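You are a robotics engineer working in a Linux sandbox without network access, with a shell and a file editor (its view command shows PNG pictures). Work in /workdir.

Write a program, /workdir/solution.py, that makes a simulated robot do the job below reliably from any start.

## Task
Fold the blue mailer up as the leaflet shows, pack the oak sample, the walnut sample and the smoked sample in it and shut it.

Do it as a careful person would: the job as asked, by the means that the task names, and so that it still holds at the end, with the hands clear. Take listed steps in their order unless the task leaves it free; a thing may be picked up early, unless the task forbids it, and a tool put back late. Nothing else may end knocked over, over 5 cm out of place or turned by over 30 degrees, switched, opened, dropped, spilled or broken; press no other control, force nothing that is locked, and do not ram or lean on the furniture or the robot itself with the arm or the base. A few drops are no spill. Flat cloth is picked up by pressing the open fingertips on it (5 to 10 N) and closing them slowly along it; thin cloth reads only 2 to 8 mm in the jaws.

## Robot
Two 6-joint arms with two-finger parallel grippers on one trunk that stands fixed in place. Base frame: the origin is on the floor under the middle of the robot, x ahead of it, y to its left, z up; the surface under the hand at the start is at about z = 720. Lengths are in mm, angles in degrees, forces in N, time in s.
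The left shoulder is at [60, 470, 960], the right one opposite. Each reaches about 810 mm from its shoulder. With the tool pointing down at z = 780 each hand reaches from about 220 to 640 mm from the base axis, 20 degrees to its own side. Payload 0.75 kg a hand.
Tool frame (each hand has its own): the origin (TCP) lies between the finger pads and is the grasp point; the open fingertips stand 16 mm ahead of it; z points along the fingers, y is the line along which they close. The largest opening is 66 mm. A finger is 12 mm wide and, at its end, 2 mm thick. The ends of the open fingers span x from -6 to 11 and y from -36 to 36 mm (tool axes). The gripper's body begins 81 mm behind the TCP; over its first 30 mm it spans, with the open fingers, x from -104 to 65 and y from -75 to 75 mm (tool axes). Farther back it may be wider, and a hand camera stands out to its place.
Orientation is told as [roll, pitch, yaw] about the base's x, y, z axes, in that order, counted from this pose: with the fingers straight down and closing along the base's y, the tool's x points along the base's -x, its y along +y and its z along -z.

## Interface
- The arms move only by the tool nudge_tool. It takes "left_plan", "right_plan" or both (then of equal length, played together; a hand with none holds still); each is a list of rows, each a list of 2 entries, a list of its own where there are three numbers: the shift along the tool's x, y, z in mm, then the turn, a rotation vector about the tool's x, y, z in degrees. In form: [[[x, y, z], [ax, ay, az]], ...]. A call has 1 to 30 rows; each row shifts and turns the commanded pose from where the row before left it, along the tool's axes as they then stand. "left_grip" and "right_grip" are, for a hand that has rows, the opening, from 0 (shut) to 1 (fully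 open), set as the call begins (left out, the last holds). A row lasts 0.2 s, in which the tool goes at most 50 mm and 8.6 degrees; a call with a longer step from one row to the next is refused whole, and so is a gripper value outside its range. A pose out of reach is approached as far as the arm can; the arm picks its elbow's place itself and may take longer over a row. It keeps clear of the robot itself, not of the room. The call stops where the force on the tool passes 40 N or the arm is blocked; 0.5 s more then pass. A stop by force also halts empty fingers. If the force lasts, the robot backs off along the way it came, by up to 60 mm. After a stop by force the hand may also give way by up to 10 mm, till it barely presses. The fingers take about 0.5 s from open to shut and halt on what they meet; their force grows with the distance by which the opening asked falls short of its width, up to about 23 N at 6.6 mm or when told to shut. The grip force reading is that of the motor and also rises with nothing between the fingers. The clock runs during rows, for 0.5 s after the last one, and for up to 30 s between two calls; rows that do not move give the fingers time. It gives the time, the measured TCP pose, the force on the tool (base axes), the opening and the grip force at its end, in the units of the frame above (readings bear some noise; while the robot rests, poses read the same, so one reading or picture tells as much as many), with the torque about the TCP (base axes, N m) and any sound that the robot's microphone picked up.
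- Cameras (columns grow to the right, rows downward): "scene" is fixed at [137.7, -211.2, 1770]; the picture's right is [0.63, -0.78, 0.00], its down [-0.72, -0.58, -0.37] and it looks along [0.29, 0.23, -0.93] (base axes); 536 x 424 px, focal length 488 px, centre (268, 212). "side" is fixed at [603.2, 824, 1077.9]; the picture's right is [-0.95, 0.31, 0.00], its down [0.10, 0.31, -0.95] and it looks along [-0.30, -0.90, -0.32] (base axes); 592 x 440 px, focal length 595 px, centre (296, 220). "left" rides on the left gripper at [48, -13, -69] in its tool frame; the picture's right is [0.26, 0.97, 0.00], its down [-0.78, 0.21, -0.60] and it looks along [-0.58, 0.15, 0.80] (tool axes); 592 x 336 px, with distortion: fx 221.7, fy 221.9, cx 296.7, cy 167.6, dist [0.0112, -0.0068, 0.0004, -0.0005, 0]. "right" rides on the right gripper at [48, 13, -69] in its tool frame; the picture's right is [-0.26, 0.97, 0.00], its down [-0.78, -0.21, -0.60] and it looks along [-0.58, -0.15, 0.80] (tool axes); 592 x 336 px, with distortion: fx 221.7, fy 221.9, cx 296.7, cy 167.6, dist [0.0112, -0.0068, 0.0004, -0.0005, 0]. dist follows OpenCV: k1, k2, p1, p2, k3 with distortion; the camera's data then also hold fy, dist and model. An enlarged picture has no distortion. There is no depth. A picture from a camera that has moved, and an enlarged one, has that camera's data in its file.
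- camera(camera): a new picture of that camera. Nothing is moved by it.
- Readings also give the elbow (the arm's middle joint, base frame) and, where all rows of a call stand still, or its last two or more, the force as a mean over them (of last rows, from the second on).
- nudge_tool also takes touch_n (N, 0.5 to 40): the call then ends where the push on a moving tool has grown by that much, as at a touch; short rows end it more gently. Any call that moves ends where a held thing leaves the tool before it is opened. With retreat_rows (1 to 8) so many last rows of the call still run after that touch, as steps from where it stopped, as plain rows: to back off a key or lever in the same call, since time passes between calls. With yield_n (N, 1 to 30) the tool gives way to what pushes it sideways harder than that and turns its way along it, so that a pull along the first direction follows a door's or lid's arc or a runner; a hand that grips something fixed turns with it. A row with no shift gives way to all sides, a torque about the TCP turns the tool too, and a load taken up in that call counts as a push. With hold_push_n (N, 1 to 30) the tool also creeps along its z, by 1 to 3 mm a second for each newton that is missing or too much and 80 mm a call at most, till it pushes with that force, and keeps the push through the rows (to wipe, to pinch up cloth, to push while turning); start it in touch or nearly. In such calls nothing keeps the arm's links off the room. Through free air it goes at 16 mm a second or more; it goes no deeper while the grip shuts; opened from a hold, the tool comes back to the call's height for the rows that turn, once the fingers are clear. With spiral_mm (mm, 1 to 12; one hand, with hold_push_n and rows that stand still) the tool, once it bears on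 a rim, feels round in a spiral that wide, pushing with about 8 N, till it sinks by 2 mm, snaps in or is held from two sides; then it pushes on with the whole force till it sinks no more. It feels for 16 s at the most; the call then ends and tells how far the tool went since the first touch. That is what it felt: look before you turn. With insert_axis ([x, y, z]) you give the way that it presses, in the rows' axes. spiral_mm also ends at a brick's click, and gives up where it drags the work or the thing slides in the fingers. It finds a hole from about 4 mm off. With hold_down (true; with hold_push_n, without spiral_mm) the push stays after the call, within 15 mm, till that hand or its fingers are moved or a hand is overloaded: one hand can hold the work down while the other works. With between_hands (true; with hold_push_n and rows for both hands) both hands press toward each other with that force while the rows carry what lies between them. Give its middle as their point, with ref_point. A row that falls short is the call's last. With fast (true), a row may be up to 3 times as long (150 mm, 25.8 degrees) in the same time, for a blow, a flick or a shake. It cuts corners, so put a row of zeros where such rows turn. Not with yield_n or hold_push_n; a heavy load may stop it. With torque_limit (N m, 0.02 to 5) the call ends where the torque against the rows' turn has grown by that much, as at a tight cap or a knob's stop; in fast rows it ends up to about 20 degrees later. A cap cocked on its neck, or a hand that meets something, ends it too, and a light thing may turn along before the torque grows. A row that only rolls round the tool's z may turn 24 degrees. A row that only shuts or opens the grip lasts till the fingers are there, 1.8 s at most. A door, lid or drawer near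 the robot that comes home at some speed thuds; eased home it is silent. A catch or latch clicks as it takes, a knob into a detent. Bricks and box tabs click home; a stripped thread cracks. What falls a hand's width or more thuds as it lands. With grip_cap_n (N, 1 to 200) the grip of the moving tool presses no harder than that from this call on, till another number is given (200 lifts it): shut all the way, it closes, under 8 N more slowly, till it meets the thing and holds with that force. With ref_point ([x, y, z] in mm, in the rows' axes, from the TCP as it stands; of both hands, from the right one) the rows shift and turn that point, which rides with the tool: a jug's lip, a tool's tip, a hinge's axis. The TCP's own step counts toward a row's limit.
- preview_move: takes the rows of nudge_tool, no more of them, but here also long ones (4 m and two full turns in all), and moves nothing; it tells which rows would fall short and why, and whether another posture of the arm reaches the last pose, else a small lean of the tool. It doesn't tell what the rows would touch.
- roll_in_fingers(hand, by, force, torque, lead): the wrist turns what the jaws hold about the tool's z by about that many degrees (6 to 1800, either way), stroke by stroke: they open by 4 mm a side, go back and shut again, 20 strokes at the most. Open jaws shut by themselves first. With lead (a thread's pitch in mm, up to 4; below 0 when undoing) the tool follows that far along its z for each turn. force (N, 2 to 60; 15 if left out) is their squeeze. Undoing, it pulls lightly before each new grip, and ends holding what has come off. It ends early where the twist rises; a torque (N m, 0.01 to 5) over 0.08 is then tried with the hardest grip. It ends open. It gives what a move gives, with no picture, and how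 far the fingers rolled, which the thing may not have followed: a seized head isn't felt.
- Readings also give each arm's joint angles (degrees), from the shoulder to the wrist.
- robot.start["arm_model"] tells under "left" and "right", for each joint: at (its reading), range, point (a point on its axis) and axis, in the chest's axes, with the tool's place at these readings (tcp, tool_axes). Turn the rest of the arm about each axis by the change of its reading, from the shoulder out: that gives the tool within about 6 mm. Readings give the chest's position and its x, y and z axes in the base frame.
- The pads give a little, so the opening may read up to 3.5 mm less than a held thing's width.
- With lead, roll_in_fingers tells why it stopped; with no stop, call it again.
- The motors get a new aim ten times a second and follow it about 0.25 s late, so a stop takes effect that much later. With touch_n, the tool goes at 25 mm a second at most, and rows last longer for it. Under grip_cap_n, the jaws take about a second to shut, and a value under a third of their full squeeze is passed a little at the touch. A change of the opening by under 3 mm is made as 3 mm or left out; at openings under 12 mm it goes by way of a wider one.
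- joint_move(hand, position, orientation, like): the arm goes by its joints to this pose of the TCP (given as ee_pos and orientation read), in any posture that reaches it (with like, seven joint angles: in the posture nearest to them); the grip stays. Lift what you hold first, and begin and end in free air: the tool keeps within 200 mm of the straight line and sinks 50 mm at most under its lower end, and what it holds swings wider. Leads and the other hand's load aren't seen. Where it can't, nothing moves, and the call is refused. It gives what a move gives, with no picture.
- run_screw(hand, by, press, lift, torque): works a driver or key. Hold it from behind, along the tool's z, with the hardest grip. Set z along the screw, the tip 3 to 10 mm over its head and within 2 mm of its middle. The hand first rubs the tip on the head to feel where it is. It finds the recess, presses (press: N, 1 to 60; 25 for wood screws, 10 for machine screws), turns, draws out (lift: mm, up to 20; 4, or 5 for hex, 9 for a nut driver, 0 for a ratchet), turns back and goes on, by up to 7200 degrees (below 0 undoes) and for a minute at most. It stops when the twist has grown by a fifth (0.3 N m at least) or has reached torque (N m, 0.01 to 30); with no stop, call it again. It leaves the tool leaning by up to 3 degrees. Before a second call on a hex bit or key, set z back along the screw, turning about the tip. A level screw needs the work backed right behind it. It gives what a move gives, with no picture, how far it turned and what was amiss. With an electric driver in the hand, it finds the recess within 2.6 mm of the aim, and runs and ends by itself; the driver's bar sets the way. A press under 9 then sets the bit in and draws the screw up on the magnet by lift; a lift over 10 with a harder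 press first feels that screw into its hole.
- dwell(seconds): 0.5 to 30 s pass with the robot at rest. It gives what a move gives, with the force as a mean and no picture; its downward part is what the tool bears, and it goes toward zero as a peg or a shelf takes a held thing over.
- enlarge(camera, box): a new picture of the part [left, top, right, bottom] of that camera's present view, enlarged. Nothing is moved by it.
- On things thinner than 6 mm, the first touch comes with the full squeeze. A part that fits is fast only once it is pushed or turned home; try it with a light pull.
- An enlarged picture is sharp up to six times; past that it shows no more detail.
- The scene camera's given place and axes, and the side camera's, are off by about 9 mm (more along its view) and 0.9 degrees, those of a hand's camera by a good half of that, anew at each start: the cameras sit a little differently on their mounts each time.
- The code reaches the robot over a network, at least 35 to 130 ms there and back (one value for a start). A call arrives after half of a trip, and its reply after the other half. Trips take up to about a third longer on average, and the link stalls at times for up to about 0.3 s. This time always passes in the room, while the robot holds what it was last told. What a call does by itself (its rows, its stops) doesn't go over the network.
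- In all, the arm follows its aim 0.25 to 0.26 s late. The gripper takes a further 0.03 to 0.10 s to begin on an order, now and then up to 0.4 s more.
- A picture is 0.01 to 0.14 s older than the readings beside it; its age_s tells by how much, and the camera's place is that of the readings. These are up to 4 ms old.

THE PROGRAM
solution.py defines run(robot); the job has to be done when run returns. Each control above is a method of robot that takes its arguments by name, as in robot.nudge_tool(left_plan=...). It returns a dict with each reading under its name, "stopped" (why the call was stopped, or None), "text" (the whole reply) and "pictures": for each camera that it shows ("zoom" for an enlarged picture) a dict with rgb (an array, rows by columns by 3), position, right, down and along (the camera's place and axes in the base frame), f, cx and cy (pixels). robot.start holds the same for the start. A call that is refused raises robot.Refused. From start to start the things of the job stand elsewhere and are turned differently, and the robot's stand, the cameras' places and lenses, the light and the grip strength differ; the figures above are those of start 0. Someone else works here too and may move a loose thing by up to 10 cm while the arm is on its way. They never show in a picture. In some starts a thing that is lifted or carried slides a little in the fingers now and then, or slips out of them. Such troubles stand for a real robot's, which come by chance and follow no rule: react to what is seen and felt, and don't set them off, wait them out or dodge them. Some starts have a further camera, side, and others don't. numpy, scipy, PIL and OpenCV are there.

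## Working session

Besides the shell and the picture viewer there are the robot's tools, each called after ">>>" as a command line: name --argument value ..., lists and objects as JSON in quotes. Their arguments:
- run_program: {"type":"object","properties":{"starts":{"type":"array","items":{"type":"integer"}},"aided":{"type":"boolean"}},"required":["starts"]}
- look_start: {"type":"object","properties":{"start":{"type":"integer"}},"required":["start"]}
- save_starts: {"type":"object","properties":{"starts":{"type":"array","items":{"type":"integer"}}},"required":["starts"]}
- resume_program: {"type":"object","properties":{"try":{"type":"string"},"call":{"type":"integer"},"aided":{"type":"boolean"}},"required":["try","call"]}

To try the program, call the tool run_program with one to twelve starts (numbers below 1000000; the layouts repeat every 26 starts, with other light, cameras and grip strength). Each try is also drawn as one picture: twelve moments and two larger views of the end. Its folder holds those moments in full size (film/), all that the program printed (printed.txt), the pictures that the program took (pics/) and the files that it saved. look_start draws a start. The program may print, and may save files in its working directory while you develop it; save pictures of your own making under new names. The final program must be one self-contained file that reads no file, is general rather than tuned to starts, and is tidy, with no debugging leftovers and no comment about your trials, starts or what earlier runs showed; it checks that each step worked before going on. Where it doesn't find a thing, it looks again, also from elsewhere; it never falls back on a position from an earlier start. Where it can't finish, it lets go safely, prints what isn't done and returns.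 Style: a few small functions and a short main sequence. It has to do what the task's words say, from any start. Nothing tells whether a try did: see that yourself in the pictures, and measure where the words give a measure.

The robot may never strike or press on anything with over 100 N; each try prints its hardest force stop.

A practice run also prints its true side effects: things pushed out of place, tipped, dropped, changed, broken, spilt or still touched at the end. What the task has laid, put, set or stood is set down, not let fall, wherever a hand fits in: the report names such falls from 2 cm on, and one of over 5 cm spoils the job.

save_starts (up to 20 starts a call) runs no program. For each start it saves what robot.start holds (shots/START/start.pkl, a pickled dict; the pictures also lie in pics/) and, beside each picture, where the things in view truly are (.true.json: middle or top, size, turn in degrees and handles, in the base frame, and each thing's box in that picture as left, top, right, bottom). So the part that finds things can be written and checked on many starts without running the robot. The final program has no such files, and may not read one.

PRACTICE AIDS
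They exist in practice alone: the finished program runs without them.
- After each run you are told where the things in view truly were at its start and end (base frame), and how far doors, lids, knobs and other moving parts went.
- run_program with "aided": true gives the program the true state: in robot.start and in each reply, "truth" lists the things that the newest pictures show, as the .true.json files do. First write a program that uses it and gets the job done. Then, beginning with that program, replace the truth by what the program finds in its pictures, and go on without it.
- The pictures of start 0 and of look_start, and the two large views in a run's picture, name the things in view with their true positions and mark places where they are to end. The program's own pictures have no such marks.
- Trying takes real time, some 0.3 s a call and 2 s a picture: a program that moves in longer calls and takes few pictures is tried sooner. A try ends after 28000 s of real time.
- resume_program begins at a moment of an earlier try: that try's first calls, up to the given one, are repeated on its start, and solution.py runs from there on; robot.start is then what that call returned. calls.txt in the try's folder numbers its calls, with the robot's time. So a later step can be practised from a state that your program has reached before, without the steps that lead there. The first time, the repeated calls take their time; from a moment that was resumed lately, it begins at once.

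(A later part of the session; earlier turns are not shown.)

```bash
cd /workdir; cat src/d_*.py src/e_*.py
```

```text
# ---------------------------------------------------------------- pictures

BEAM = block((0, 182), (-560, 560), (820, 880))         # the robot's own stand


def hand_hulls(width):
    """Convex parts of a hand, from its fingertips: the two fingers first."""
    fingers = [np.vstack([block((-6, 6), (0, 2), (0,)), block((-24, 25), (0, 27), (-50,)),
                          block((-30, 32), (3, 32), (-62, -97))]) * (1, side, 1) + (0, side * width / 2, 0)
               for side in (-1, 1)]
    return fingers + [block((-27, 27), (-75, 75), (-97, -122)), block((-30, 25), (-25, 25), (-122, -200)),
                      block((-108, -30), (-24, 24), (-105, -165)), block((27, 63), (-25, 25), (-72, -115))]


def arm_hulls(arm):
    """Convex parts of a whole arm in the base frame."""
    points = arm.chain(arm.joints + arm.offset)[1]
    links = [np.vstack([points[a] + block(*[(-size, size)] * 3), points[b] + block(*[(-size, size)] * 3)])
             for a, b, size in ((1, 2, 70), (2, 3, 40), (3, 4, 32))]
    return [carry(arm.tip(), hull) for hull in hand_hulls(arm.width)] + links


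def fill(hull):
    """Points all through a convex part."""
    shares = np.linspace(0, 1, 12)[:, None, None, None]
    return (hull[:, None] * shares + hull * (1 - shares)).reshape(-1, 3)


def level_grid(middle, half, step):
    """A square of points on a level plane: rows along y, columns along x."""
    steps = np.arange(-half, half + step / 2, step)
    return np.dstack(np.meshgrid(middle[0] + steps, middle[1] + steps, middle[2]))


class View:
    """A picture without distortion, with the true place of its camera and a mask of what the robot hides."""

    def __init__(self, picture, camera, hulls=(), margin=4):
        self.focal = np.array([picture["f"], picture.get("fy", picture["f"])])
        self.centre = np.array([picture["cx"], picture["cy"]]) - 0.5
        self.camera = camera
        rgb = picture["rgb"]
        if "dist" in picture:
            matrix = np.array([[self.focal[0], 0, self.centre[0]], [0, self.focal[1], self.centre[1]], [0, 0, 1]])
            rgb = cv2.undistort(rgb, matrix, np.array(picture["dist"]))
        self.rgb = rgb.astype(np.float32)
        self.blue = 300 * (self.rgb[..., 2] - self.rgb[..., 0]) / (self.rgb[..., 2] + self.rgb[..., 0] + 40)
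        self.hidden = np.ones(self.blue.shape, np.uint8)
        self.hidden[1:-1, 1:-1] = 0
        for hull in hulls:
            self.hide(hull)
        self.hidden = cv2.dilate(self.hidden, np.ones((2 * margin + 1,) * 2, np.uint8))

    def hide(self, hull):
        points = fill(hull)
        points = points[carry(inverse(self.camera), points)[:, 2] > 8]
        if len(points) > 2:
            cv2.fillConvexPoly(self.hidden, cv2.convexHull(self.pixels(points).astype(np.int32)), 1)

    def pixels(self, points, camera=None):
        local = carry(inverse(self.camera if camera is None else camera), points)
        return self.centre + self.focal * local[..., :2] / np.maximum(local[..., 2:], 1)

    def sample(self, image, pixels, outside=0):
        pixels = pixels.astype(np.float32)
        return cv2.remap(image, pixels[..., 0], pixels[..., 1], cv2.INTER_LINEAR, borderValue=(outside,) * 4)

    def at(self, image, grid):
        """An image's values at a grid of points in the room, and which of these are seen."""
        pixels = self.pixels(grid)
        return self.sample(image, pixels), self.sample(self.hidden, pixels, 1) == 0

    def blueness(self):
        """From 0 for grey things to 1 for the card, whatever the light's colour."""
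        blue = cv2.GaussianBlur(self.blue, (0, 0), 0.7)
        grey = np.clip(np.percentile(blue, 25), -24, 24)
        return np.clip((blue - grey - 15) / 24, 0, 1)


def finger_corners(view, arm):
    """The pixels of the open fingertips' inner corners on the camera's side, seen against the blue card."""
    blue = cv2.GaussianBlur(view.rgb[..., 2], (0, 0), 1)
    corners = []
    for side in (-1, 1):
        column, row = view.pixels(carry(arm.tip(), (6, side * arm.width / 2, 0))).astype(int)
        left, top = max(column - 75, 0), max(row - 75, 0)
        patch = blue[top:row + 75, left:column + 75].astype(np.uint8)
        labels, _ = ndimage.label(patch < cv2.threshold(patch, 0, 255, cv2.THRESH_OTSU)[0])
        rows, columns = np.nonzero(labels == np.bincount(labels.ravel(), minlength=2)[1:].argmax() + 1)
        lead = -0.6 * side * columns - 0.8 * rows
        foremost = lead > lead.max() - 0.7
        corners.append((left + columns[foremost].mean(), top + rows[foremost].mean()))
    return np.array(corners)


# ---------------------------------------------------------------- seeing the mailer

class Edges:
    """Points of the panels' outlines that a view should show, matched to the edges of the blue in it."""

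    def __init__(self, view, mailer, reach, names=PANELS):
        self.view, eye, frames = view, view.camera[:3, 3], mailer.frames()
        self.flat = {name: RIMS[name][0] + (0, 0, CARD * (carry(inverse(frames[name]), eye)[2] > CARD / 2))
                     for name in names}
        points = self.points(frames)
        normals = np.vstack([RIMS[name][1] @ frames[name][:3, :3].T for name in names])
        along = np.vstack([np.cross(RIMS[name][1], (0, 0, 1)) @ frames[name][:3, :3].T for name in names])
        pixels = view.pixels(points)
        way = view.pixels(points + along) - pixels
        self.normals = way[:, ::-1] * (1, -1) / (np.linalg.norm(way, axis=1, keepdims=True) + 1e-9)
        self.normals *= np.sign(((view.pixels(points + normals) - pixels) * self.normals).sum(axis=1, keepdims=True))
        depth = carry(inverse(view.camera), points)[:, 2]
        self.scale = np.maximum(depth, 20) / view.focal[0]
        outward = (self.normals @ view.camera[:3, :2].T) * np.maximum(2 * self.scale, 4)[:, None]
        facing = (normals * (eye - points)).sum(axis=1) / np.linalg.norm(eye - points, axis=1)
        brown = np.concatenate([RIMS[name][2] for name in names]) & (CARD * facing > np.maximum(self.scale, 1))
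        self.shown = ((depth > 25) & (np.linalg.norm(way, axis=1) * self.scale > 0.3)
                      & (view.sample(view.hidden, pixels[None], 1)[0] == 0)
                      & (mailer.covers(eye, points - 0.3 * normals) > 1 - 2.5 / np.maximum(depth, 25))
                      & (brown | np.isinf(mailer.covers(eye, points + outward))))
        offsets, strength = self.search(pixels, reach / self.scale)
        self.found = self.shown & (strength > 7)
        self.targets = pixels + offsets[:, None] * self.normals

    def points(self, frames):
        return np.vstack([carry(frames[name], flat) for name, flat in self.flat.items()])

    def search(self, pixels, reach):
        """Along each normal, how far off the blue falls most steeply, and how steeply."""
        reach = np.clip(reach, 2, 60)[:, None]
        steps = np.arange(-reach.max() - 4, reach.max() + 4, 0.5)
        lines = pixels[:, None] + steps[:, None] * self.normals[:, None]
        fall = -2 * ndimage.gaussian_filter1d(self.view.sample(self.view.blue, lines), 2.5, axis=1, order=1)
        fall *= self.view.sample(self.view.hidden, lines, 1) == 0
        peaks = (fall > np.roll(fall, 1, axis=1)) & (fall >= np.roll(fall, -1, axis=1)) & (np.abs(steps) <= reach)
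        best = (peaks * fall * np.exp(-0.5 * (steps / reach) ** 2)).argmax(axis=1).clip(1, len(steps) - 2)
        before, peak, after = (fall[np.arange(len(best)), best + step] for step in (-1, 0, 1))
        fine = np.clip((before - after) / (2 * (before - 2 * peak + after) - 1e-6), -1, 1)
        real = (before > 0) & (after > 0) & peaks[np.arange(len(best)), best]
        return steps[best] + 0.5 * fine, np.where(real, 2 * peak, 0)

    def misses(self, frames, camera=None, drift=(0, 0)):
        """How far, in mm, each matched point lies from its edge, if the picture has drifted by so many mm."""
        offsets = self.view.pixels(self.points(frames)[self.found], camera) - self.targets[self.found]
        return ((offsets * self.scale[self.found, None] + drift) * self.normals[self.found]).sum(axis=1)

    def tally(self, frames, within=2.0):
        """How many points lie on an edge, and how many should."""
        return np.array([np.exp(-(self.misses(frames) / within) ** 4).sum(), self.shown.sum()])


def robust(misses, scale):
    return misses / (scale + np.abs(misses) / 2)


def shifted(matrix, change, pivot):
    """A pose shifted by change[:3] and turned about the pivot by change[3:]."""
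    return pose(change[:3]) @ hinge(pivot, change[3:], 1) @ matrix


def locate_camera(view, mailer, pivot, slack):
    """Move a view's camera till it sees the mailer's outline where the picture has it. Tells how well it does."""
    first, change, frames = view.camera, np.zeros(6), mailer.frames()
    prior = np.repeat(slack, 3)
    for reach in np.geomspace(3 * slack[0], 2, 7):
        edges = Edges(view, mailer, reach)
        change = least_squares(lambda x: np.r_[robust(edges.misses(frames, shifted(first, x, pivot)), reach / 4),
                                               x / prior], change, max_nfev=8).x
        view.camera = shifted(first, change, pivot)
    matched, shown = Edges(view, mailer, 3).tally(frames)
    return matched / shown if matched > 40 else 0.0


def search_mailer(view, guess, distance, swing, step=4.0):
    """The place, within a distance and a swing of the guess, where the mailer best covers the blue in a view."""
    eye, middle, half = view.camera[:3, 3], guess.place[:3, 3] + (0, 0, CARD), 80
    grid = level_grid(middle, step * (distance // step + half), step)
    blue, seen = view.at(view.blueness(), grid)
    evidence, best = ((2 * blue - 1) * seen).astype(np.float32), (-np.inf,)
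    for yaw in yaw_of(guess.place) + np.arange(-swing, swing + 1, 3):
        shape = np.zeros((2 * half + 1,) * 2, np.float32)
        for corners in Mailer(flat_pose(*middle[:2], yaw), guess.folds).corners():
            cast = eye + (corners - eye) * (eye[2] - middle[2]) / (eye[2] - corners[:, 2:])
            cv2.fillPoly(shape, [np.round((cast - middle)[:, :2] / step + half).astype(np.int32)], 1)
        _, score, _, (column, row) = cv2.minMaxLoc(cv2.matchTemplate(evidence, shape, cv2.TM_CCORR))
        best = max(best, (score, *grid[row + half, column + half, :2], yaw))
    return Mailer(flat_pose(*best[1:]), guess.folds)


def refine(views, guess, names, reach):
    """Fit the mailer's place and the creases of the named panels to their edges in the views."""
    creases = [name for name in names if name != "floor"]
    start = np.r_[guess.place[:2, 3], yaw_of(guess.place), [guess.folds[name] for name in creases],
                  np.zeros(2 * len(views))]
    slack = np.r_[15, 15, 4, [3] * len(creases), [1.0] * 2 * len(views)]

    def mailer(x):
        return Mailer(flat_pose(*x[:3]), guess.folds | dict(zip(creases, x[3:])))

    def misses(x, edges, scale):
        frames, drifts = mailer(x).frames(), x[3 + len(creases):].reshape(-1, 2)
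        return np.concatenate([0.5 * robust(own.misses(frames, drift=drift), scale)
                               for own, drift in zip(edges, drifts)] + [(x - start) / slack])

    best = start
    for near in np.geomspace(reach, 3, int(np.log(reach / 3) / 0.45) + 2):
        edges = [Edges(view, mailer(best), near, names) for view in views]
        best = least_squares(misses, best, max_nfev=5, x_scale=slack, args=(edges, near / 4)).x
    return mailer(best)


def tally(views, mailer, names=PANELS, within=2.5):
    """How many points of the named panels' outlines lie on an edge in the views, and how many should."""
    return sum(Edges(view, mailer, 1.5 * within, names).tally(mailer.frames(), within) for view in views)


def support(views, mailer, names=PANELS, within=2.5):
    return tally(views, mailer, names, within) @ (1, -0.4)


def scan_crease(views, mailer, name, panels, low, high):
    """Fold a crease to the angle between low and high at which the given panels best meet the edges in the views."""
    _, pivot, way, _ = PANELS[name]
    radius = max(((PANELS[panel][3] - pivot[:2]) @ way[:2]).max() for panel in panels)
    return max((mailer.bent({name: angle}) for angle in np.arange(low, high, np.degrees(3.5 / max(radius, 50)))),
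               key=lambda bent: support(views, bent, panels, 3))


def fit_mailer(views, guess, loose, distance):
    """The mailer as the views show it; the first is from above. loose gives, for some creases, a span of angles."""
    steady = hanging_on("floor", loose)
    fits = []
    for start in (guess, search_mailer(views[0], guess, distance, distance / 4)):
        mailer = refine(views, start, steady, 10)
        for name in (name for name in PANELS if name in loose):
            mailer = scan_crease(views, mailer, name, hanging_on(name, loose), *loose[name])
        fits.append(refine(views, mailer, list(PANELS), 7))
        matched, shown = tally(views, fits[-1])
        if matched > 0.85 * shown:
            break
    return max(fits, key=lambda fit: support(views, fit))


# ---------------------------------------------------------------- seeing the samples

# Each wood against the table: brightness, red over green and green over blue as logarithms, and their spread.
WOODS = {"oak": ((0.37, 0.07, 0.25), (0.13, 0.1, 0.18)),
         "walnut": ((-0.15, 0.32, 0.22), (0.2, 0.07, 0.09)),
         "smoked": ((-0.25, 0.12, 0.09), (0.2, 0.045, 0.05))}
SAMPLE = np.array([84.0, 40.0, 16.0])
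LABEL = (19.5, 36, 23)                                  # its middle along the sample, its length and its width


def edge_field(view, grid):
    """At each point of a level grid, the way of the edge that is seen there, as a vector at twice its angle."""
    rgb, seen = view.at(cv2.GaussianBlur(view.rgb, (0, 0), 0.6), grid)
    step = grid[0, 1, 0] - grid[0, 0, 0]
    shades = cv2.GaussianBlur(np.log(rgb + 20), (0, 0), max(0.6, 1.2 / step))
    down, right = np.gradient(shades, axis=(0, 1)) / np.float32(max(step, 1.5) ** 0.5 * step ** 0.5)
    field = np.dstack([(right ** 2 - down ** 2).mean(axis=2), (2 * right * down).mean(axis=2)])
    return field * (seen / ((right ** 2 + down ** 2).mean(axis=2) + 0.012 ** 2))[..., None], seen


def sample_pattern(yaw, step):
    """The edge field of a sample's top with its label, which counts for half as much."""
    half = int(52 / step)
    x, y, _ = (level_grid((0, 0, 0), half * step, step) @ turn((0, 0, yaw))).transpose(2, 0, 1)
    pattern = np.zeros(x.shape)
    for middle, length, width, weight in ((0, *SAMPLE[:2], 1), (*LABEL, 0.5)):
        along, aside = np.abs(x - middle) - length / 2, np.abs(y) - width / 2
        pattern += weight * (np.clip(1 - np.abs(along) / step, 0, 1) * (aside < -2) * 1.5
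                             - np.clip(1 - np.abs(aside) / step, 0, 1) * (along < -2))
    return (pattern[..., None] * heading(2 * yaw)[:2] / np.abs(pattern).sum()).astype(np.float32)


def match_samples(view, middle, half, step, yaws):
    """Poses of sample tops on a level square, each with how well it fits (1 at most), the best first."""
    grid = level_grid(middle, half + int(52 / step) * step, step)
    field = edge_field(view, grid)[0].astype(np.float32)
    scores = np.array([cv2.matchTemplate(field, sample_pattern(yaw, step), cv2.TM_CCORR) for yaw in yaws])
    best, rim = scores.max(axis=0), int(52 / step)
    peaks = np.argwhere((best == ndimage.maximum_filter(best, int(50 / step))) & (best > 0.3))
    return sorted(((best[row, column], flat_pose(*grid[row + rim, column + rim, :2],
                                                 yaws[scores[:, row, column].argmax()], middle[2]))
                   for row, column in peaks), key=lambda peak: -peak[0])


def wood_costs(view, top):
    """How unlike each wood a sample's top looks, against what lies round it."""
    wood, around = (np.log(np.median(view.at(view.rgb, carry(top, points)[None])[0][0], axis=0) + 5) for points in (
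        block(range(-34, -5, 4), range(-12, 13, 4), (0,)), block(range(-60, 61, 6), (-36, 36), (0,))))
    red, green, blue = wood - around
    return np.array([0.5 * np.sum((((green, red - green, green - blue) - np.array(usual)) / spread) ** 2)
                     for usual, spread in WOODS.values()])


def find_samples(views, woods):
    """The tops of those of the named samples that the views show on the table."""
    matches = sorted(((score, top, view) for view in views for y in (-260, 260) for score, top in
                      match_samples(view, (430, y, TABLE + SAMPLE[2]), 260, 2.5, np.arange(0, 360, 7.5))
                      if score > 0.5), key=lambda match: -match[0])
    tops, costs = [], []
    for score, top, view in matches:
        cost = wood_costs(view, top)[[list(WOODS).index(wood) for wood in woods]] - 25 * (score - 0.5)
        if cost.min() < 5 and all(gap(top, other)[0] > 42 for other in tops):
            tops.append(top)
            costs.append(np.minimum(cost, 5))
    pairs = zip(*linear_sum_assignment(np.reshape(costs, (-1, len(woods)))))
    return {woods[column]: tops[row] for row, column in pairs if costs[row][column] < 5}


def measure_sample(view, top, distance):
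    """The exact pose of a sample's top that lies within a distance of the given one, or None."""
    matches = [match for score, match in match_samples(view, top[:3, 3], distance, 2.5, np.arange(0, 360, 7.5))
               if score > 0.5]
    if not matches:
        return None
    rough = min(matches, key=lambda match: gap(match, top)[0])
    fine = match_samples(view, rough[:3, 3], 5, 1.0, yaw_of(rough) + np.arange(-6, 6.1, 1.5))
    return fine[0][1] if fine else rough


def bare_room(views, grid):
    """For each point of a grid on the table, how far round it the views show the table to be bare."""
    bare = np.zeros(grid.shape[:2], bool)
    for view in views:
        field, seen = edge_field(view, grid)
        bare |= ndimage.binary_erosion(seen & (np.linalg.norm(field, axis=2) < 0.5), iterations=3)
    return ndimage.distance_transform_edt(bare) * (grid[0, 1, 0] - grid[0, 0, 0])

# ---------------------------------------------------------------- knowing where things are

class Eyes:
    """Calibrates the arms and cameras on the mailer, and keeps track of it."""

    def __init__(self, rig):
        self.rig = rig
        picture = rig.robot.start["pictures"]["scene"]
        self.scene = View(picture, camera_pose(picture))
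        self.mailer = Mailer(flat_pose(350, 0, -90))
        self.sightings = []

    def view(self, camera, box=None):
        picture = self.rig.picture(camera, box)
        arms = self.rig.arms
        hulls = [BEAM] + [hull for arm in arms.values() if arm.name != camera for hull in arm_hulls(arm)]
        if camera == "scene":
            return View(picture, self.scene.camera, hulls, margin=int(picture["f"] / 90))
        arm = arms[camera]
        return View(picture, arm.tip() @ inverse(TIP) @ arm.mount, hulls + arm_hulls(arm)[:2])

    def overview(self, mailers, margin):
        """The scene camera's view, enlarged round the given mailers and a margin."""
        corners = np.vstack([corners for mailer in mailers for corners in mailer.corners()])
        pixels = self.scene.pixels(corners[:, None] + block(*[(-margin, margin)] * 2, (0,))).reshape(-1, 2)
        box = np.clip([pixels.min(axis=0), pixels.max(axis=0)], 0, self.scene.blue.shape[::-1])
        return self.view("scene", box.ravel().round())

    def find_blank(self):
        """Search the whole table for the flat blank. Gives the view that shows it, or None."""
        view = self.view("scene")
        rough = search_mailer(view, Mailer(flat_pose(350, 0, -90)), 360, 180)
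        self.mailer = Mailer(refine([view], rough, list(PANELS), 12).place)
        matched, shown = tally([view], self.mailer, within=5)
        return view if matched > max(60, 0.6 * shown) else None

    def find_fingertips(self, name):
        """Measure where the open fingertips stand before the hand's camera."""
        arm = self.rig.arms[name]
        view = self.view(name, (166, 36, 426, 186))
        pixels = finger_corners(view, arm)
        corners = carry(TIP, [(6, side * arm.width / 2, 0) for side in (-1, 1)])
        centre = corners.mean(axis=0)

        def misses(change):
            seen = view.pixels(corners, shifted(arm.mount, change, centre))
            return np.r_[(seen - pixels).ravel(), change[:3] / 20, change[3:]]

        fit = least_squares(misses, np.zeros(6))
        if np.linalg.norm(fit.x[:3]) > 28 or np.abs(fit.fun).max() > 3:
            return False
        arm.mount = shifted(arm.mount, fit.x, centre)
        self.calibrate()
        return True

    def sight(self, name):
        """Note where a hand truly stands over the flat blank, for the calibration."""
        arm, view, slack = self.rig.arms[name], self.view(name), (5, 2)
        if not any(sighting[0] == name for sighting in self.sightings):
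            view.camera = self.mailer.place @ inverse(search_mailer(view, self.mailer, 80, 12).place) @ view.camera
            slack = (12, 4)
        if locate_camera(view, self.mailer, arm.tip()[:3, 3], slack) < 0.7:
            return False
        self.sightings.append((name, arm.joints.copy(), inverse(self.mailer.place) @ view.camera))
        self.calibrate()
        return True

    def calibrate(self):
        """Fit the joints' offsets and the blank's place to all sightings. Tells how far off the fingertips remain."""
        arms, place = self.rig.arms, self.mailer.place
        start = np.array([*place[:2, 3], yaw_of(place)])

        def misses(x):
            offsets = dict(zip(arms, x[3:].reshape(2, 6)))
            result = [(x[:3] - start) / (8, 8, 2), x[3:] / np.tile((1.5, 0.5, 0.5, 3, 3, 3), 2)]
            for name, joints, seen in self.sightings:
                model = arms[name].chain(joints + offsets[name])[0] @ TIP
                actual = flat_pose(*x[:3]) @ seen @ inverse(arms[name].mount) @ TIP
                result += [(actual[:3, 3] - model[:3, 3]) / 0.7, turn_vector(actual[:3, :3] @ model[:3, :3].T) / 0.5]
            return np.concatenate(result)

        fit = least_squares(misses, np.r_[start, np.ravel([arm.offset for arm in arms.values()])], loss="soft_l1")
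        self.mailer.place = flat_pose(*fit.x[:3])
        for arm, offset in zip(arms.values(), fit.x[3:].reshape(2, 6)):
            arm.offset = offset
        return 0.7 * np.linalg.norm(fit.fun[15:].reshape(-1, 6)[:, :3], axis=1)

    def follow(self, views, guess, loose, distance):
        """Take the mailer to be as the views show it, if they show it and its loose creases well."""
        mailer = fit_mailer(views, guess, loose, distance)
        tallies = [tally(views, mailer, hanging_on(name, loose)) for name in loose]
        matched, shown = tally(views, mailer)
        if matched < max(50, 0.6 * shown) or any(matched < max(6, 0.4 * shown) for matched, shown in tallies):
            return False
        self.mailer = mailer
        return True
```

```bash
cd /workdir; cat src/f_*.py src/g_*.py
```

```text
# ---------------------------------------------------------------- a hand at work

BENCH = flat_pose(392, 0, -90)                          # where the mailer stands for most of the work
NEAR = flat_pose(312, -10, -90)                         # where the blank's far edge is in reach
CLOSING = flat_pose(375, -10, -90)                      # where the wings and the lid are in reach
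STILL = (0, 0, 0)


def aimed(position, lean=0.0, toward=0.0, twist=0.0):
    """A fingertip pose in the mailer's frame, for the right hand.

    Upright and untwisted, the fingers close along v with the camera on the right. The hand then leans by
    `lean` in the direction `toward` (0: right, 90: toward the lid).
    """
    return pose(position, turn(heading(toward + 90) * lean) @ turn((0, 0, twist)) @ np.diag([1.0, -1, -1]))


def finger(point, out, twist, lean=0.0, tilt=0.0, width=0.0):
    """The right hand's pose that has the finger on the side `out` (a heading) with its tip at the point.

    The hand leans toward `out`, and tilts toward its camera.
    """
    upright = aimed((0, 0, 0), tilt, twist, twist)
    side = np.sign(upright[:3, 1] @ heading(out))
    corner = 6 * np.clip(tilt / 10, -1, 1)
    return pose(point, turn(heading(out + 90) * lean)) @ upright @ pose((-corner, -side * width / 2, 0))


def swung(panel, point, angle):
    """Where a point of the flat blank gets to when the panel's crease alone is folded."""
    _, pivot, way, _ = PANELS[panel]
    return carry(hinge(pivot, (way[1], -way[0], 0), angle), point)


def cos(angle):
    return np.cos(np.radians(angle))


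def sin(angle):
    return np.sin(np.radians(angle))


HOME = aimed((260, -20, 160), 15)
VIEWPOINTS = [HOME, aimed((190, -80, 190), 12, -45, -45), aimed((210, 70, 200), 15, 20, 30)]


class Hand:
    """One hand. Poses and forces are given in the mailer's frame as for the right hand, and mirrored for the left."""

    def __init__(self, name, eyes):
        self.name, self.eyes, self.rig, self.arm = name, eyes, eyes.rig, eyes.rig.arms[name]
        self.other = None

    @property
    def folds(self):
        return self.eyes.mailer.folds

    def frame(self, panel, folds=None):
        """What takes a panel's points from the flat blank to the mailer's frame, with some creases folded anew."""
        return Mailer(np.eye(4), self.folds | (folds or {})).frames()[panel]

    def mirrored(self, matrix):
        side = HANDS[self.name]
        return np.diag([side, 1, 1, 1]) @ matrix @ np.diag([1, side, 1, 1])

    def placed(self, matrix, place=None):
        return (self.eyes.mailer.place if place is None else place) @ self.mirrored(matrix)

    def force(self, push):
        return (np.array(push, float) * (HANDS[self.name], 1, 1)) @ self.eyes.mailer.place[:3, :3].T

    def at(self):
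        return self.mirrored(inverse(self.eyes.mailer.place) @ self.arm.tip())

    def go(self, path, speed=20, push=None, width=None):
        """Go through poses along straight lines."""
        self.rig.move({self.name: self.placed(np.array(path))}, speed, None if width is None else {self.name: width},
                      None if push is None else {self.name: self.force(push)})

    def sweep(self, pose_at, start, end, speed=10, push_at=lambda angle: STILL, step=10):
        """Follow a crease from one angle to another."""
        angles = np.linspace(start, end, int(abs(end - start) / step) + 2)[1:]
        self.go([pose_at(angle) for angle in angles], speed, [push_at(angle) for angle in angles])

    def fly(self, matrix, width=None, place=None):
        self.rig.travel({self.name: self.placed(matrix, place)}, None if width is None else {self.name: width})

    def press(self, push):
        self.rig.press(self.name, self.force(push))

    def insist(self, way, most):
        self.rig.insist(self.name, self.force(unit(way)), most)

    def grip(self, width, rows=4, **options):
        self.rig.grip({self.name: width}, rows, **options)

    def settle(self, within=1.2):
        self.rig.settle(self.name, within=within)

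    def wait(self, seconds=5):
        """Keep still: card takes a fold better the longer it is held."""
        self.rig.take(self.rig.robot.dwell(seconds=seconds))

    def back_off(self, distance, height):
        """Stop pushing, draw back along the fingers and then go up."""
        self.press(STILL)
        drawn = self.arm.aim() @ pose((0, 0, -distance))
        self.rig.move({self.name: [drawn, shift(drawn, z=max(TABLE + height - drawn[2, 3], 0))]}, 12)

    def home(self):
        self.fly(HOME, OPENING, BENCH)
        self.arm.resync()

    def withdraw(self):
        """Let go and get clear, wherever the hand is."""
        self.press(STILL)
        self.grip(min(self.arm.width + 12, OPENING), grip_cap_n=200)
        self.back_off(70, 90)
        here = self.at()
        if here[0, 3] < 200:
            self.go(shift(here, x=200 - here[0, 3]))
        self.home()

    def look(self, expected=None, spread=20):
        """Find the mailer again; expected gives the angles that some creases should now have."""
        eyes, expected = self.eyes, expected or {}
        guess, views = eyes.mailer.bent(expected), []
        loose = {name: (min(angle, self.folds[name]) - spread, max(angle, self.folds[name]) + spread)
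                 for name, angle in expected.items()}
        for viewpoint, distance in zip(VIEWPOINTS, (40, 160, 160)):
            if gap(self.arm.aim(), self.placed(viewpoint, BENCH))[0] > 1 or self.arm.width < OPENING - 3:
                self.fly(viewpoint, OPENING, BENCH)
            views = [eyes.overview([eyes.mailer, guess], distance), eyes.view(self.name)] + views[1:]
            if eyes.follow(views, guess, loose, distance):
                return
        raise Trouble("the mailer cannot be made out")

    def attempt(self, action, *arguments):
        """Do something; if the robot stops over it, get clear. Tells whether it ran through."""
        held = self.other.arm.aim(), self.other.arm.push
        try:
            action(self, *arguments)
            return True
        except Trouble as trouble:
            print(f"{action.__name__.replace('_', ' ')}: {trouble}")
            self.rig.move({self.other.name: held[0]}, 5, pushes={self.other.name: held[1]})
            self.withdraw()
            return False

    def fold(self, action, expected, least, tries=4):
        """Repeat an action, which is told how often it has failed, till the first expected crease rests folded."""
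        crease = next(iter(expected))
        for failures in range(tries):
            if self.folds[crease] < least:
                self.attempt(action, failures)
                self.look(expected)
        if self.folds[crease] < least:
            raise Trouble(f"the {crease} rests at {self.folds[crease]:.0f} degrees")


def both_fly(hands, matrix):
    hands[0].rig.travel({hand.name: hand.placed(matrix, BENCH) for hand in hands},
                        {hand.name: OPENING for hand in hands})


# ---------------------------------------------------------------- calibrating

SIGHTS = [aimed((40, 10, 55), twist=-45), aimed((100, 30, 70)), aimed((110, 30, 70), 30), aimed((150, 20, 70), 45),
          aimed((110, 30, 80), 30, 0, -60), aimed((80, 30, 90), 20, 60, -80), aimed((60, 0, 70), twist=-90),
          aimed((70, 20, 80), 10, 0, 50)]
ASIDE = aimed((330, -20, 220), 10)


def find_blank(hands):
    """The scene camera's view of the blank, with the arms out of its way."""
    for aside in (ASIDE, aimed((420, -80, 300), 10), aimed((300, 90, 120), 20)):
        both_fly(hands, aside)
        view = hands[0].eyes.find_blank()
        if view:
            return view
    raise Trouble("the blank is not in sight")


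def find_fingertips(hand):
    """Show the fingertips to their camera, before the blue of the blank."""
    for spot in ((50, 20, 50), (50, 55, 50), (120, -25, 50), (0, 90, 50), (120, -25, 40), (20, 20, 40)):
        over = aimed(spot, 20 * (spot[0] > 100), 0, -90)
        tip = hand.placed(over)
        if tip[0, 3] > 280 and HANDS[hand.name] * tip[1, 3] < 70 and hand.arm.posture(tip) is not None:
            hand.fly(over)
            if hand.eyes.find_fingertips(hand.name):
                return True
    return False


def sight_blank(hand):
    """Look at the blank from many postures. Tells whether enough of them showed it."""
    x, y = hand.eyes.mailer.place[:2, 3]
    place, seen = flat_pose(np.clip(x + 10, 325, 345), np.clip(y, -45, 45), -90), 0
    for height in (130, 180):
        hand.fly(aimed((60, 10, height), twist=-45), OPENING, place)
        if hand.eyes.sight(hand.name):
            if find_fingertips(hand):
                for sight in SIGHTS:
                    hand.fly(sight, place=place)
                    hand.settle(3)
                    seen += hand.eyes.sight(hand.name)
            break
    hand.fly(ASIDE, place=BENCH)
    return seen >= 5


def calibrate(left, right):
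    """Find out where the fingertips and the cameras truly are, with the flat blank as the gauge."""
    eyes = left.eyes
    for _ in range(4):
        find_blank((left, right))
        first, eyes.sightings = eyes.mailer.place, []
        if sight_blank(left) and sight_blank(right) and np.median(eyes.calibrate()) < 2:
            place = eyes.mailer.place
            view = find_blank((left, right))
            distance, angle = gap(first, eyes.mailer.place)
            if distance < 2.5 and angle < 0.8:
                view.camera = place @ inverse(eyes.mailer.place) @ view.camera
                eyes.mailer, eyes.scene = Mailer(place), view
                view = eyes.overview([eyes.mailer], 30)
                if locate_camera(view, eyes.mailer, place[:3, 3], (10, 1.2)) > 0.6:
                    eyes.scene.camera = view.camera
                    return
    raise Trouble("the arms cannot be calibrated on the blank")


# ---------------------------------------------------------------- handling the samples

SURVEYS = [aimed((270, -60, 240), 15, -90, -90), aimed((140, 0, 220), 15, 180, -175), aimed((420, 0, 240), 15)]
BERTHS = [(-25, 1), (25, 1), (0, 2)]                    # in the box: how far to the right, and in which layer
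CARRYING = 100                                          # the fingertips' height on the way


def survey(hands, woods):
    """Look over the table till the named samples are seen. Gives their tops and the views."""
    eyes, views = hands[0].eyes, []
    for viewpoint in SURVEYS:
        both_fly(hands, viewpoint)
        views += [eyes.view(camera) for camera in ("scene", *HANDS)]
        tops = find_samples(views, woods)
        if len(tops) == len(woods):
            both_fly(hands, HOME)
            return tops, views
    raise Trouble(f"the {' and the '.join(wood for wood in woods if wood not in tops)} sample cannot be seen")


def grasp(tilt=18, roll=0):
    """The fingertips' pose on a sample, from its top: across it, with the hand leaning away from its camera."""
    return pose((-2, 0, 4.5 + 20 * sin(abs(roll)) - SAMPLE[2]), turn((roll, 0, 0))) @ aimed((0, 0, 0), tilt, 180)


def within_reach(hand, tip):
    """Whether a hand can come down to a pose without meeting the mailer or the robot's stand."""
    if any(hand.arm.posture(shift(tip, z=height)) is None for height in (0, CARRYING)):
        return False
    body = carry(tip, np.vstack([fill(hull)[::5] for hull in hand_hulls(OPENING)[2:]]))
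    card = np.vstack([fill(corners)[::3] for corners in hand.eyes.mailer.corners()])
    return body[:, 0].min() > BEAM[:, 0].max() + 12 and cKDTree(card).query(body)[0].min() > 16


def choose_grasp(hands, top, slants=((18, 0),)):
    """A hand, the sample's top as that hand is to take it, and the grasp; or None if it is out of reach.

    The hand rather leans toward the robot than toward what stands round the work.
    """
    ways = sorted((top, top @ flat_pose(0, 0, 180, 0)), key=lambda way: -way[:2, 0] @ way[:2, 3])
    for slant in slants:
        for hand in sorted(hands, key=lambda hand: HANDS[hand.name] * top[1, 3]):
            for way in ways:
                if HANDS[hand.name] * top[1, 3] < 60 and within_reach(hand, way @ grasp(*slant)):
                    return hand, way, grasp(*slant)
    return None


ANY_SLANT = [(tilt, roll) for roll in (0, 7, -7, 13, -13) for tilt in (18, 30, 5, 42)]


def check_hold(hand):
    if not 33 < hand.arm.width < 44:
        raise Trouble("the sample is not in the fingers")


def pick(hand, top, grip):
    """Look at a sample from close by, take it and lift it."""
    rig, name = hand.rig, hand.name
    rig.travel({name: shift(top @ grip, z=CARRYING)}, {name: OPENING})
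    rig.move({name: shift(top @ grip, z=60)})
    seen = measure_sample(hand.eyes.view(name), top, 25)
    if seen is None or abs(wrap(yaw_of(seen) - yaw_of(top), 180)) > 15:
        raise Trouble("the sample is no longer where it was")
    tip = flat_pose(*seen[:2, 3], yaw_of(top) + wrap(yaw_of(seen) - yaw_of(top), 180), top[2, 3]) @ grip
    rig.move({name: shift(tip, z=22)})
    hand.settle()
    rig.move({name: tip}, 6)
    hand.grip(0, 5)
    check_hold(hand)
    rig.move({name: shift(tip, z=CARRYING)}, 15)
    check_hold(hand)


def set_down(hand, tip):
    """Lower the sample from the carrying height till it rests, and let it go."""
    rig, name = hand.rig, hand.name
    over = pose((*tip[:2, 3], TABLE + CARRYING), tip[:3, :3])
    rig.move({name: over}, 25)
    check_hold(hand)
    rig.move({name: shift(tip, z=20)}, 12)
    hand.settle()
    check_hold(hand)
    rig.move({name: shift(tip, z=-1.5)}, 4)
    hand.grip(SAMPLE[1] + 7)
    rig.move({name: over}, 12)


def kept_free(place, grid):
    """For each point of a grid, how far it lies outside the room that the blank takes on its way and at work."""
    step, room = grid[0, 1, 0] - grid[0, 0, 0], []
    for start, end, margin in ((place, NEAR, 20), (NEAR, BENCH, 40)):
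        free = np.ones(grid.shape[:2], np.uint8)
        for share in np.linspace(0, 1, 12):
            for corners in Mailer(between(start, end, share)).corners():
                cv2.fillPoly(free, [np.round((corners - grid[0, 0])[:, :2] / step).astype(np.int32)], 0)
        room.append(ndimage.distance_transform_edt(free) * step - margin)
    return np.min(room, axis=0)


class Ground:
    """A map of the table that tells where a sample is in the way and where one can be set aside."""

    def __init__(self, views, place):
        self.grid = level_grid((430, 0, TABLE), 600, 2.5)
        self.bare, self.free = bare_room(views, self.grid), kept_free(place, self.grid)

    def least(self, values, points):
        columns, rows = ((points - self.grid[0, 0])[:, :2] / 2.5).round().astype(int).clip(0, len(self.grid) - 1).T
        return values[rows, columns].min()

    def in_the_way(self, top, margin=0):
        return self.least(self.free, carry(top, block((-42, 0, 42), (-20, 20), (0,)))) < margin

    def spot(self, hand, top, grip):
        """The nearest bare place out of the way where this hand can put the sample and take it again."""
        side = -HANDS[hand.name]
        spots = [flat_pose(x, side * y, side * yaw, top[2, 3]) for x in range(290, 561, 15)
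                 for y in range(160, 441, 15) for yaw in (0, 25, -25, 50)]
        fingers = block((-42, -20, 0, 20, 42), (-20, 0, 20), (0,)), block((-10, 10), (-38, 38), (0,))
        for spot in sorted(spots, key=lambda spot: gap(spot, top)[0] + abs(spot[1, 3]) + abs(yaw_of(spot))):
            if (not self.in_the_way(spot, 8) and self.least(self.bare, carry(spot, np.vstack(fingers))) > 14
                    and within_reach(hand, spot @ grip) and within_reach(hand, spot @ grasp())):
                return spot
        raise Trouble("there is no room to set a sample aside")


def set_aside(hand, top, grip, ground):
    spot = ground.spot(hand, top, grip)
    pick(hand, top, grip)
    hand.rig.travel({hand.name: shift(spot @ grip, z=CARRYING)})
    set_down(hand, spot @ grip)
    hand.home()


def shift_sample(hands, wood, top, ground):
    choice = choose_grasp(hands, top, ANY_SLANT)
    if choice is None:
        raise Trouble(f"the {wood} sample is out of reach")
    choice[0].attempt(set_aside, *choice[1:], ground)


def clear_the_bench(left, right):
    """Set aside the samples that lie where the blank is to be worked."""
    for _ in range(8):
        left.look()
        tops, views = survey((left, right), list(WOODS))
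        ground = Ground(views, left.eyes.mailer.place)
        in_the_way = [wood for wood, top in tops.items() if ground.in_the_way(top)]
        if not in_the_way:
            return
        shift_sample((left, right), in_the_way[0], tops[in_the_way[0]], ground)
    raise Trouble("the samples stay in the way")


def berth(hand, wood):
    """Where a sample's top is to be in the box."""
    across, layer = BERTHS[list(WOODS).index(wood)]
    return hand.eyes.mailer.place @ flat_pose(across, 2.5, 90, CARD + layer * SAMPLE[2])


def stow(hand, top, grip, wood):
    """Carry a sample into the box."""
    pick(hand, top, grip)
    hand.rig.travel({hand.name: hand.eyes.mailer.place @ flat_pose(290 * HANDS[hand.name], -10, 90, CARRYING + 12)
                     @ grip})
    check_hold(hand)
    set_down(hand, berth(hand, wood) @ grip)


def is_packed(hand, wood):
    """Whether the hand, over the box, sees the sample in its place there."""
    hand.grip(OPENING, 2)
    seen = measure_sample(hand.eyes.view(hand.name), berth(hand, wood), 12)
    hand.go(shift(hand.at(), x=260 - hand.at()[0, 3]), 30)
    return seen is not None and abs(wrap(yaw_of(seen) - yaw_of(berth(hand, wood)), 180)) < 12


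def pack(left, right, wood):
    for _ in range(6):
        tops, views = survey((left, right), list(WOODS)[list(WOODS).index(wood):])
        choice = choose_grasp((left, right), tops[wood])
        if choice is None:
            shift_sample((left, right), wood, tops[wood], Ground(views, BENCH))
            continue
        hand, top, grip = choice
        hand.look()
        if hand.attempt(stow, top, grip, wood) and is_packed(hand, wood):
            return
    raise Trouble(f"the {wood} sample does not get into the box")
```

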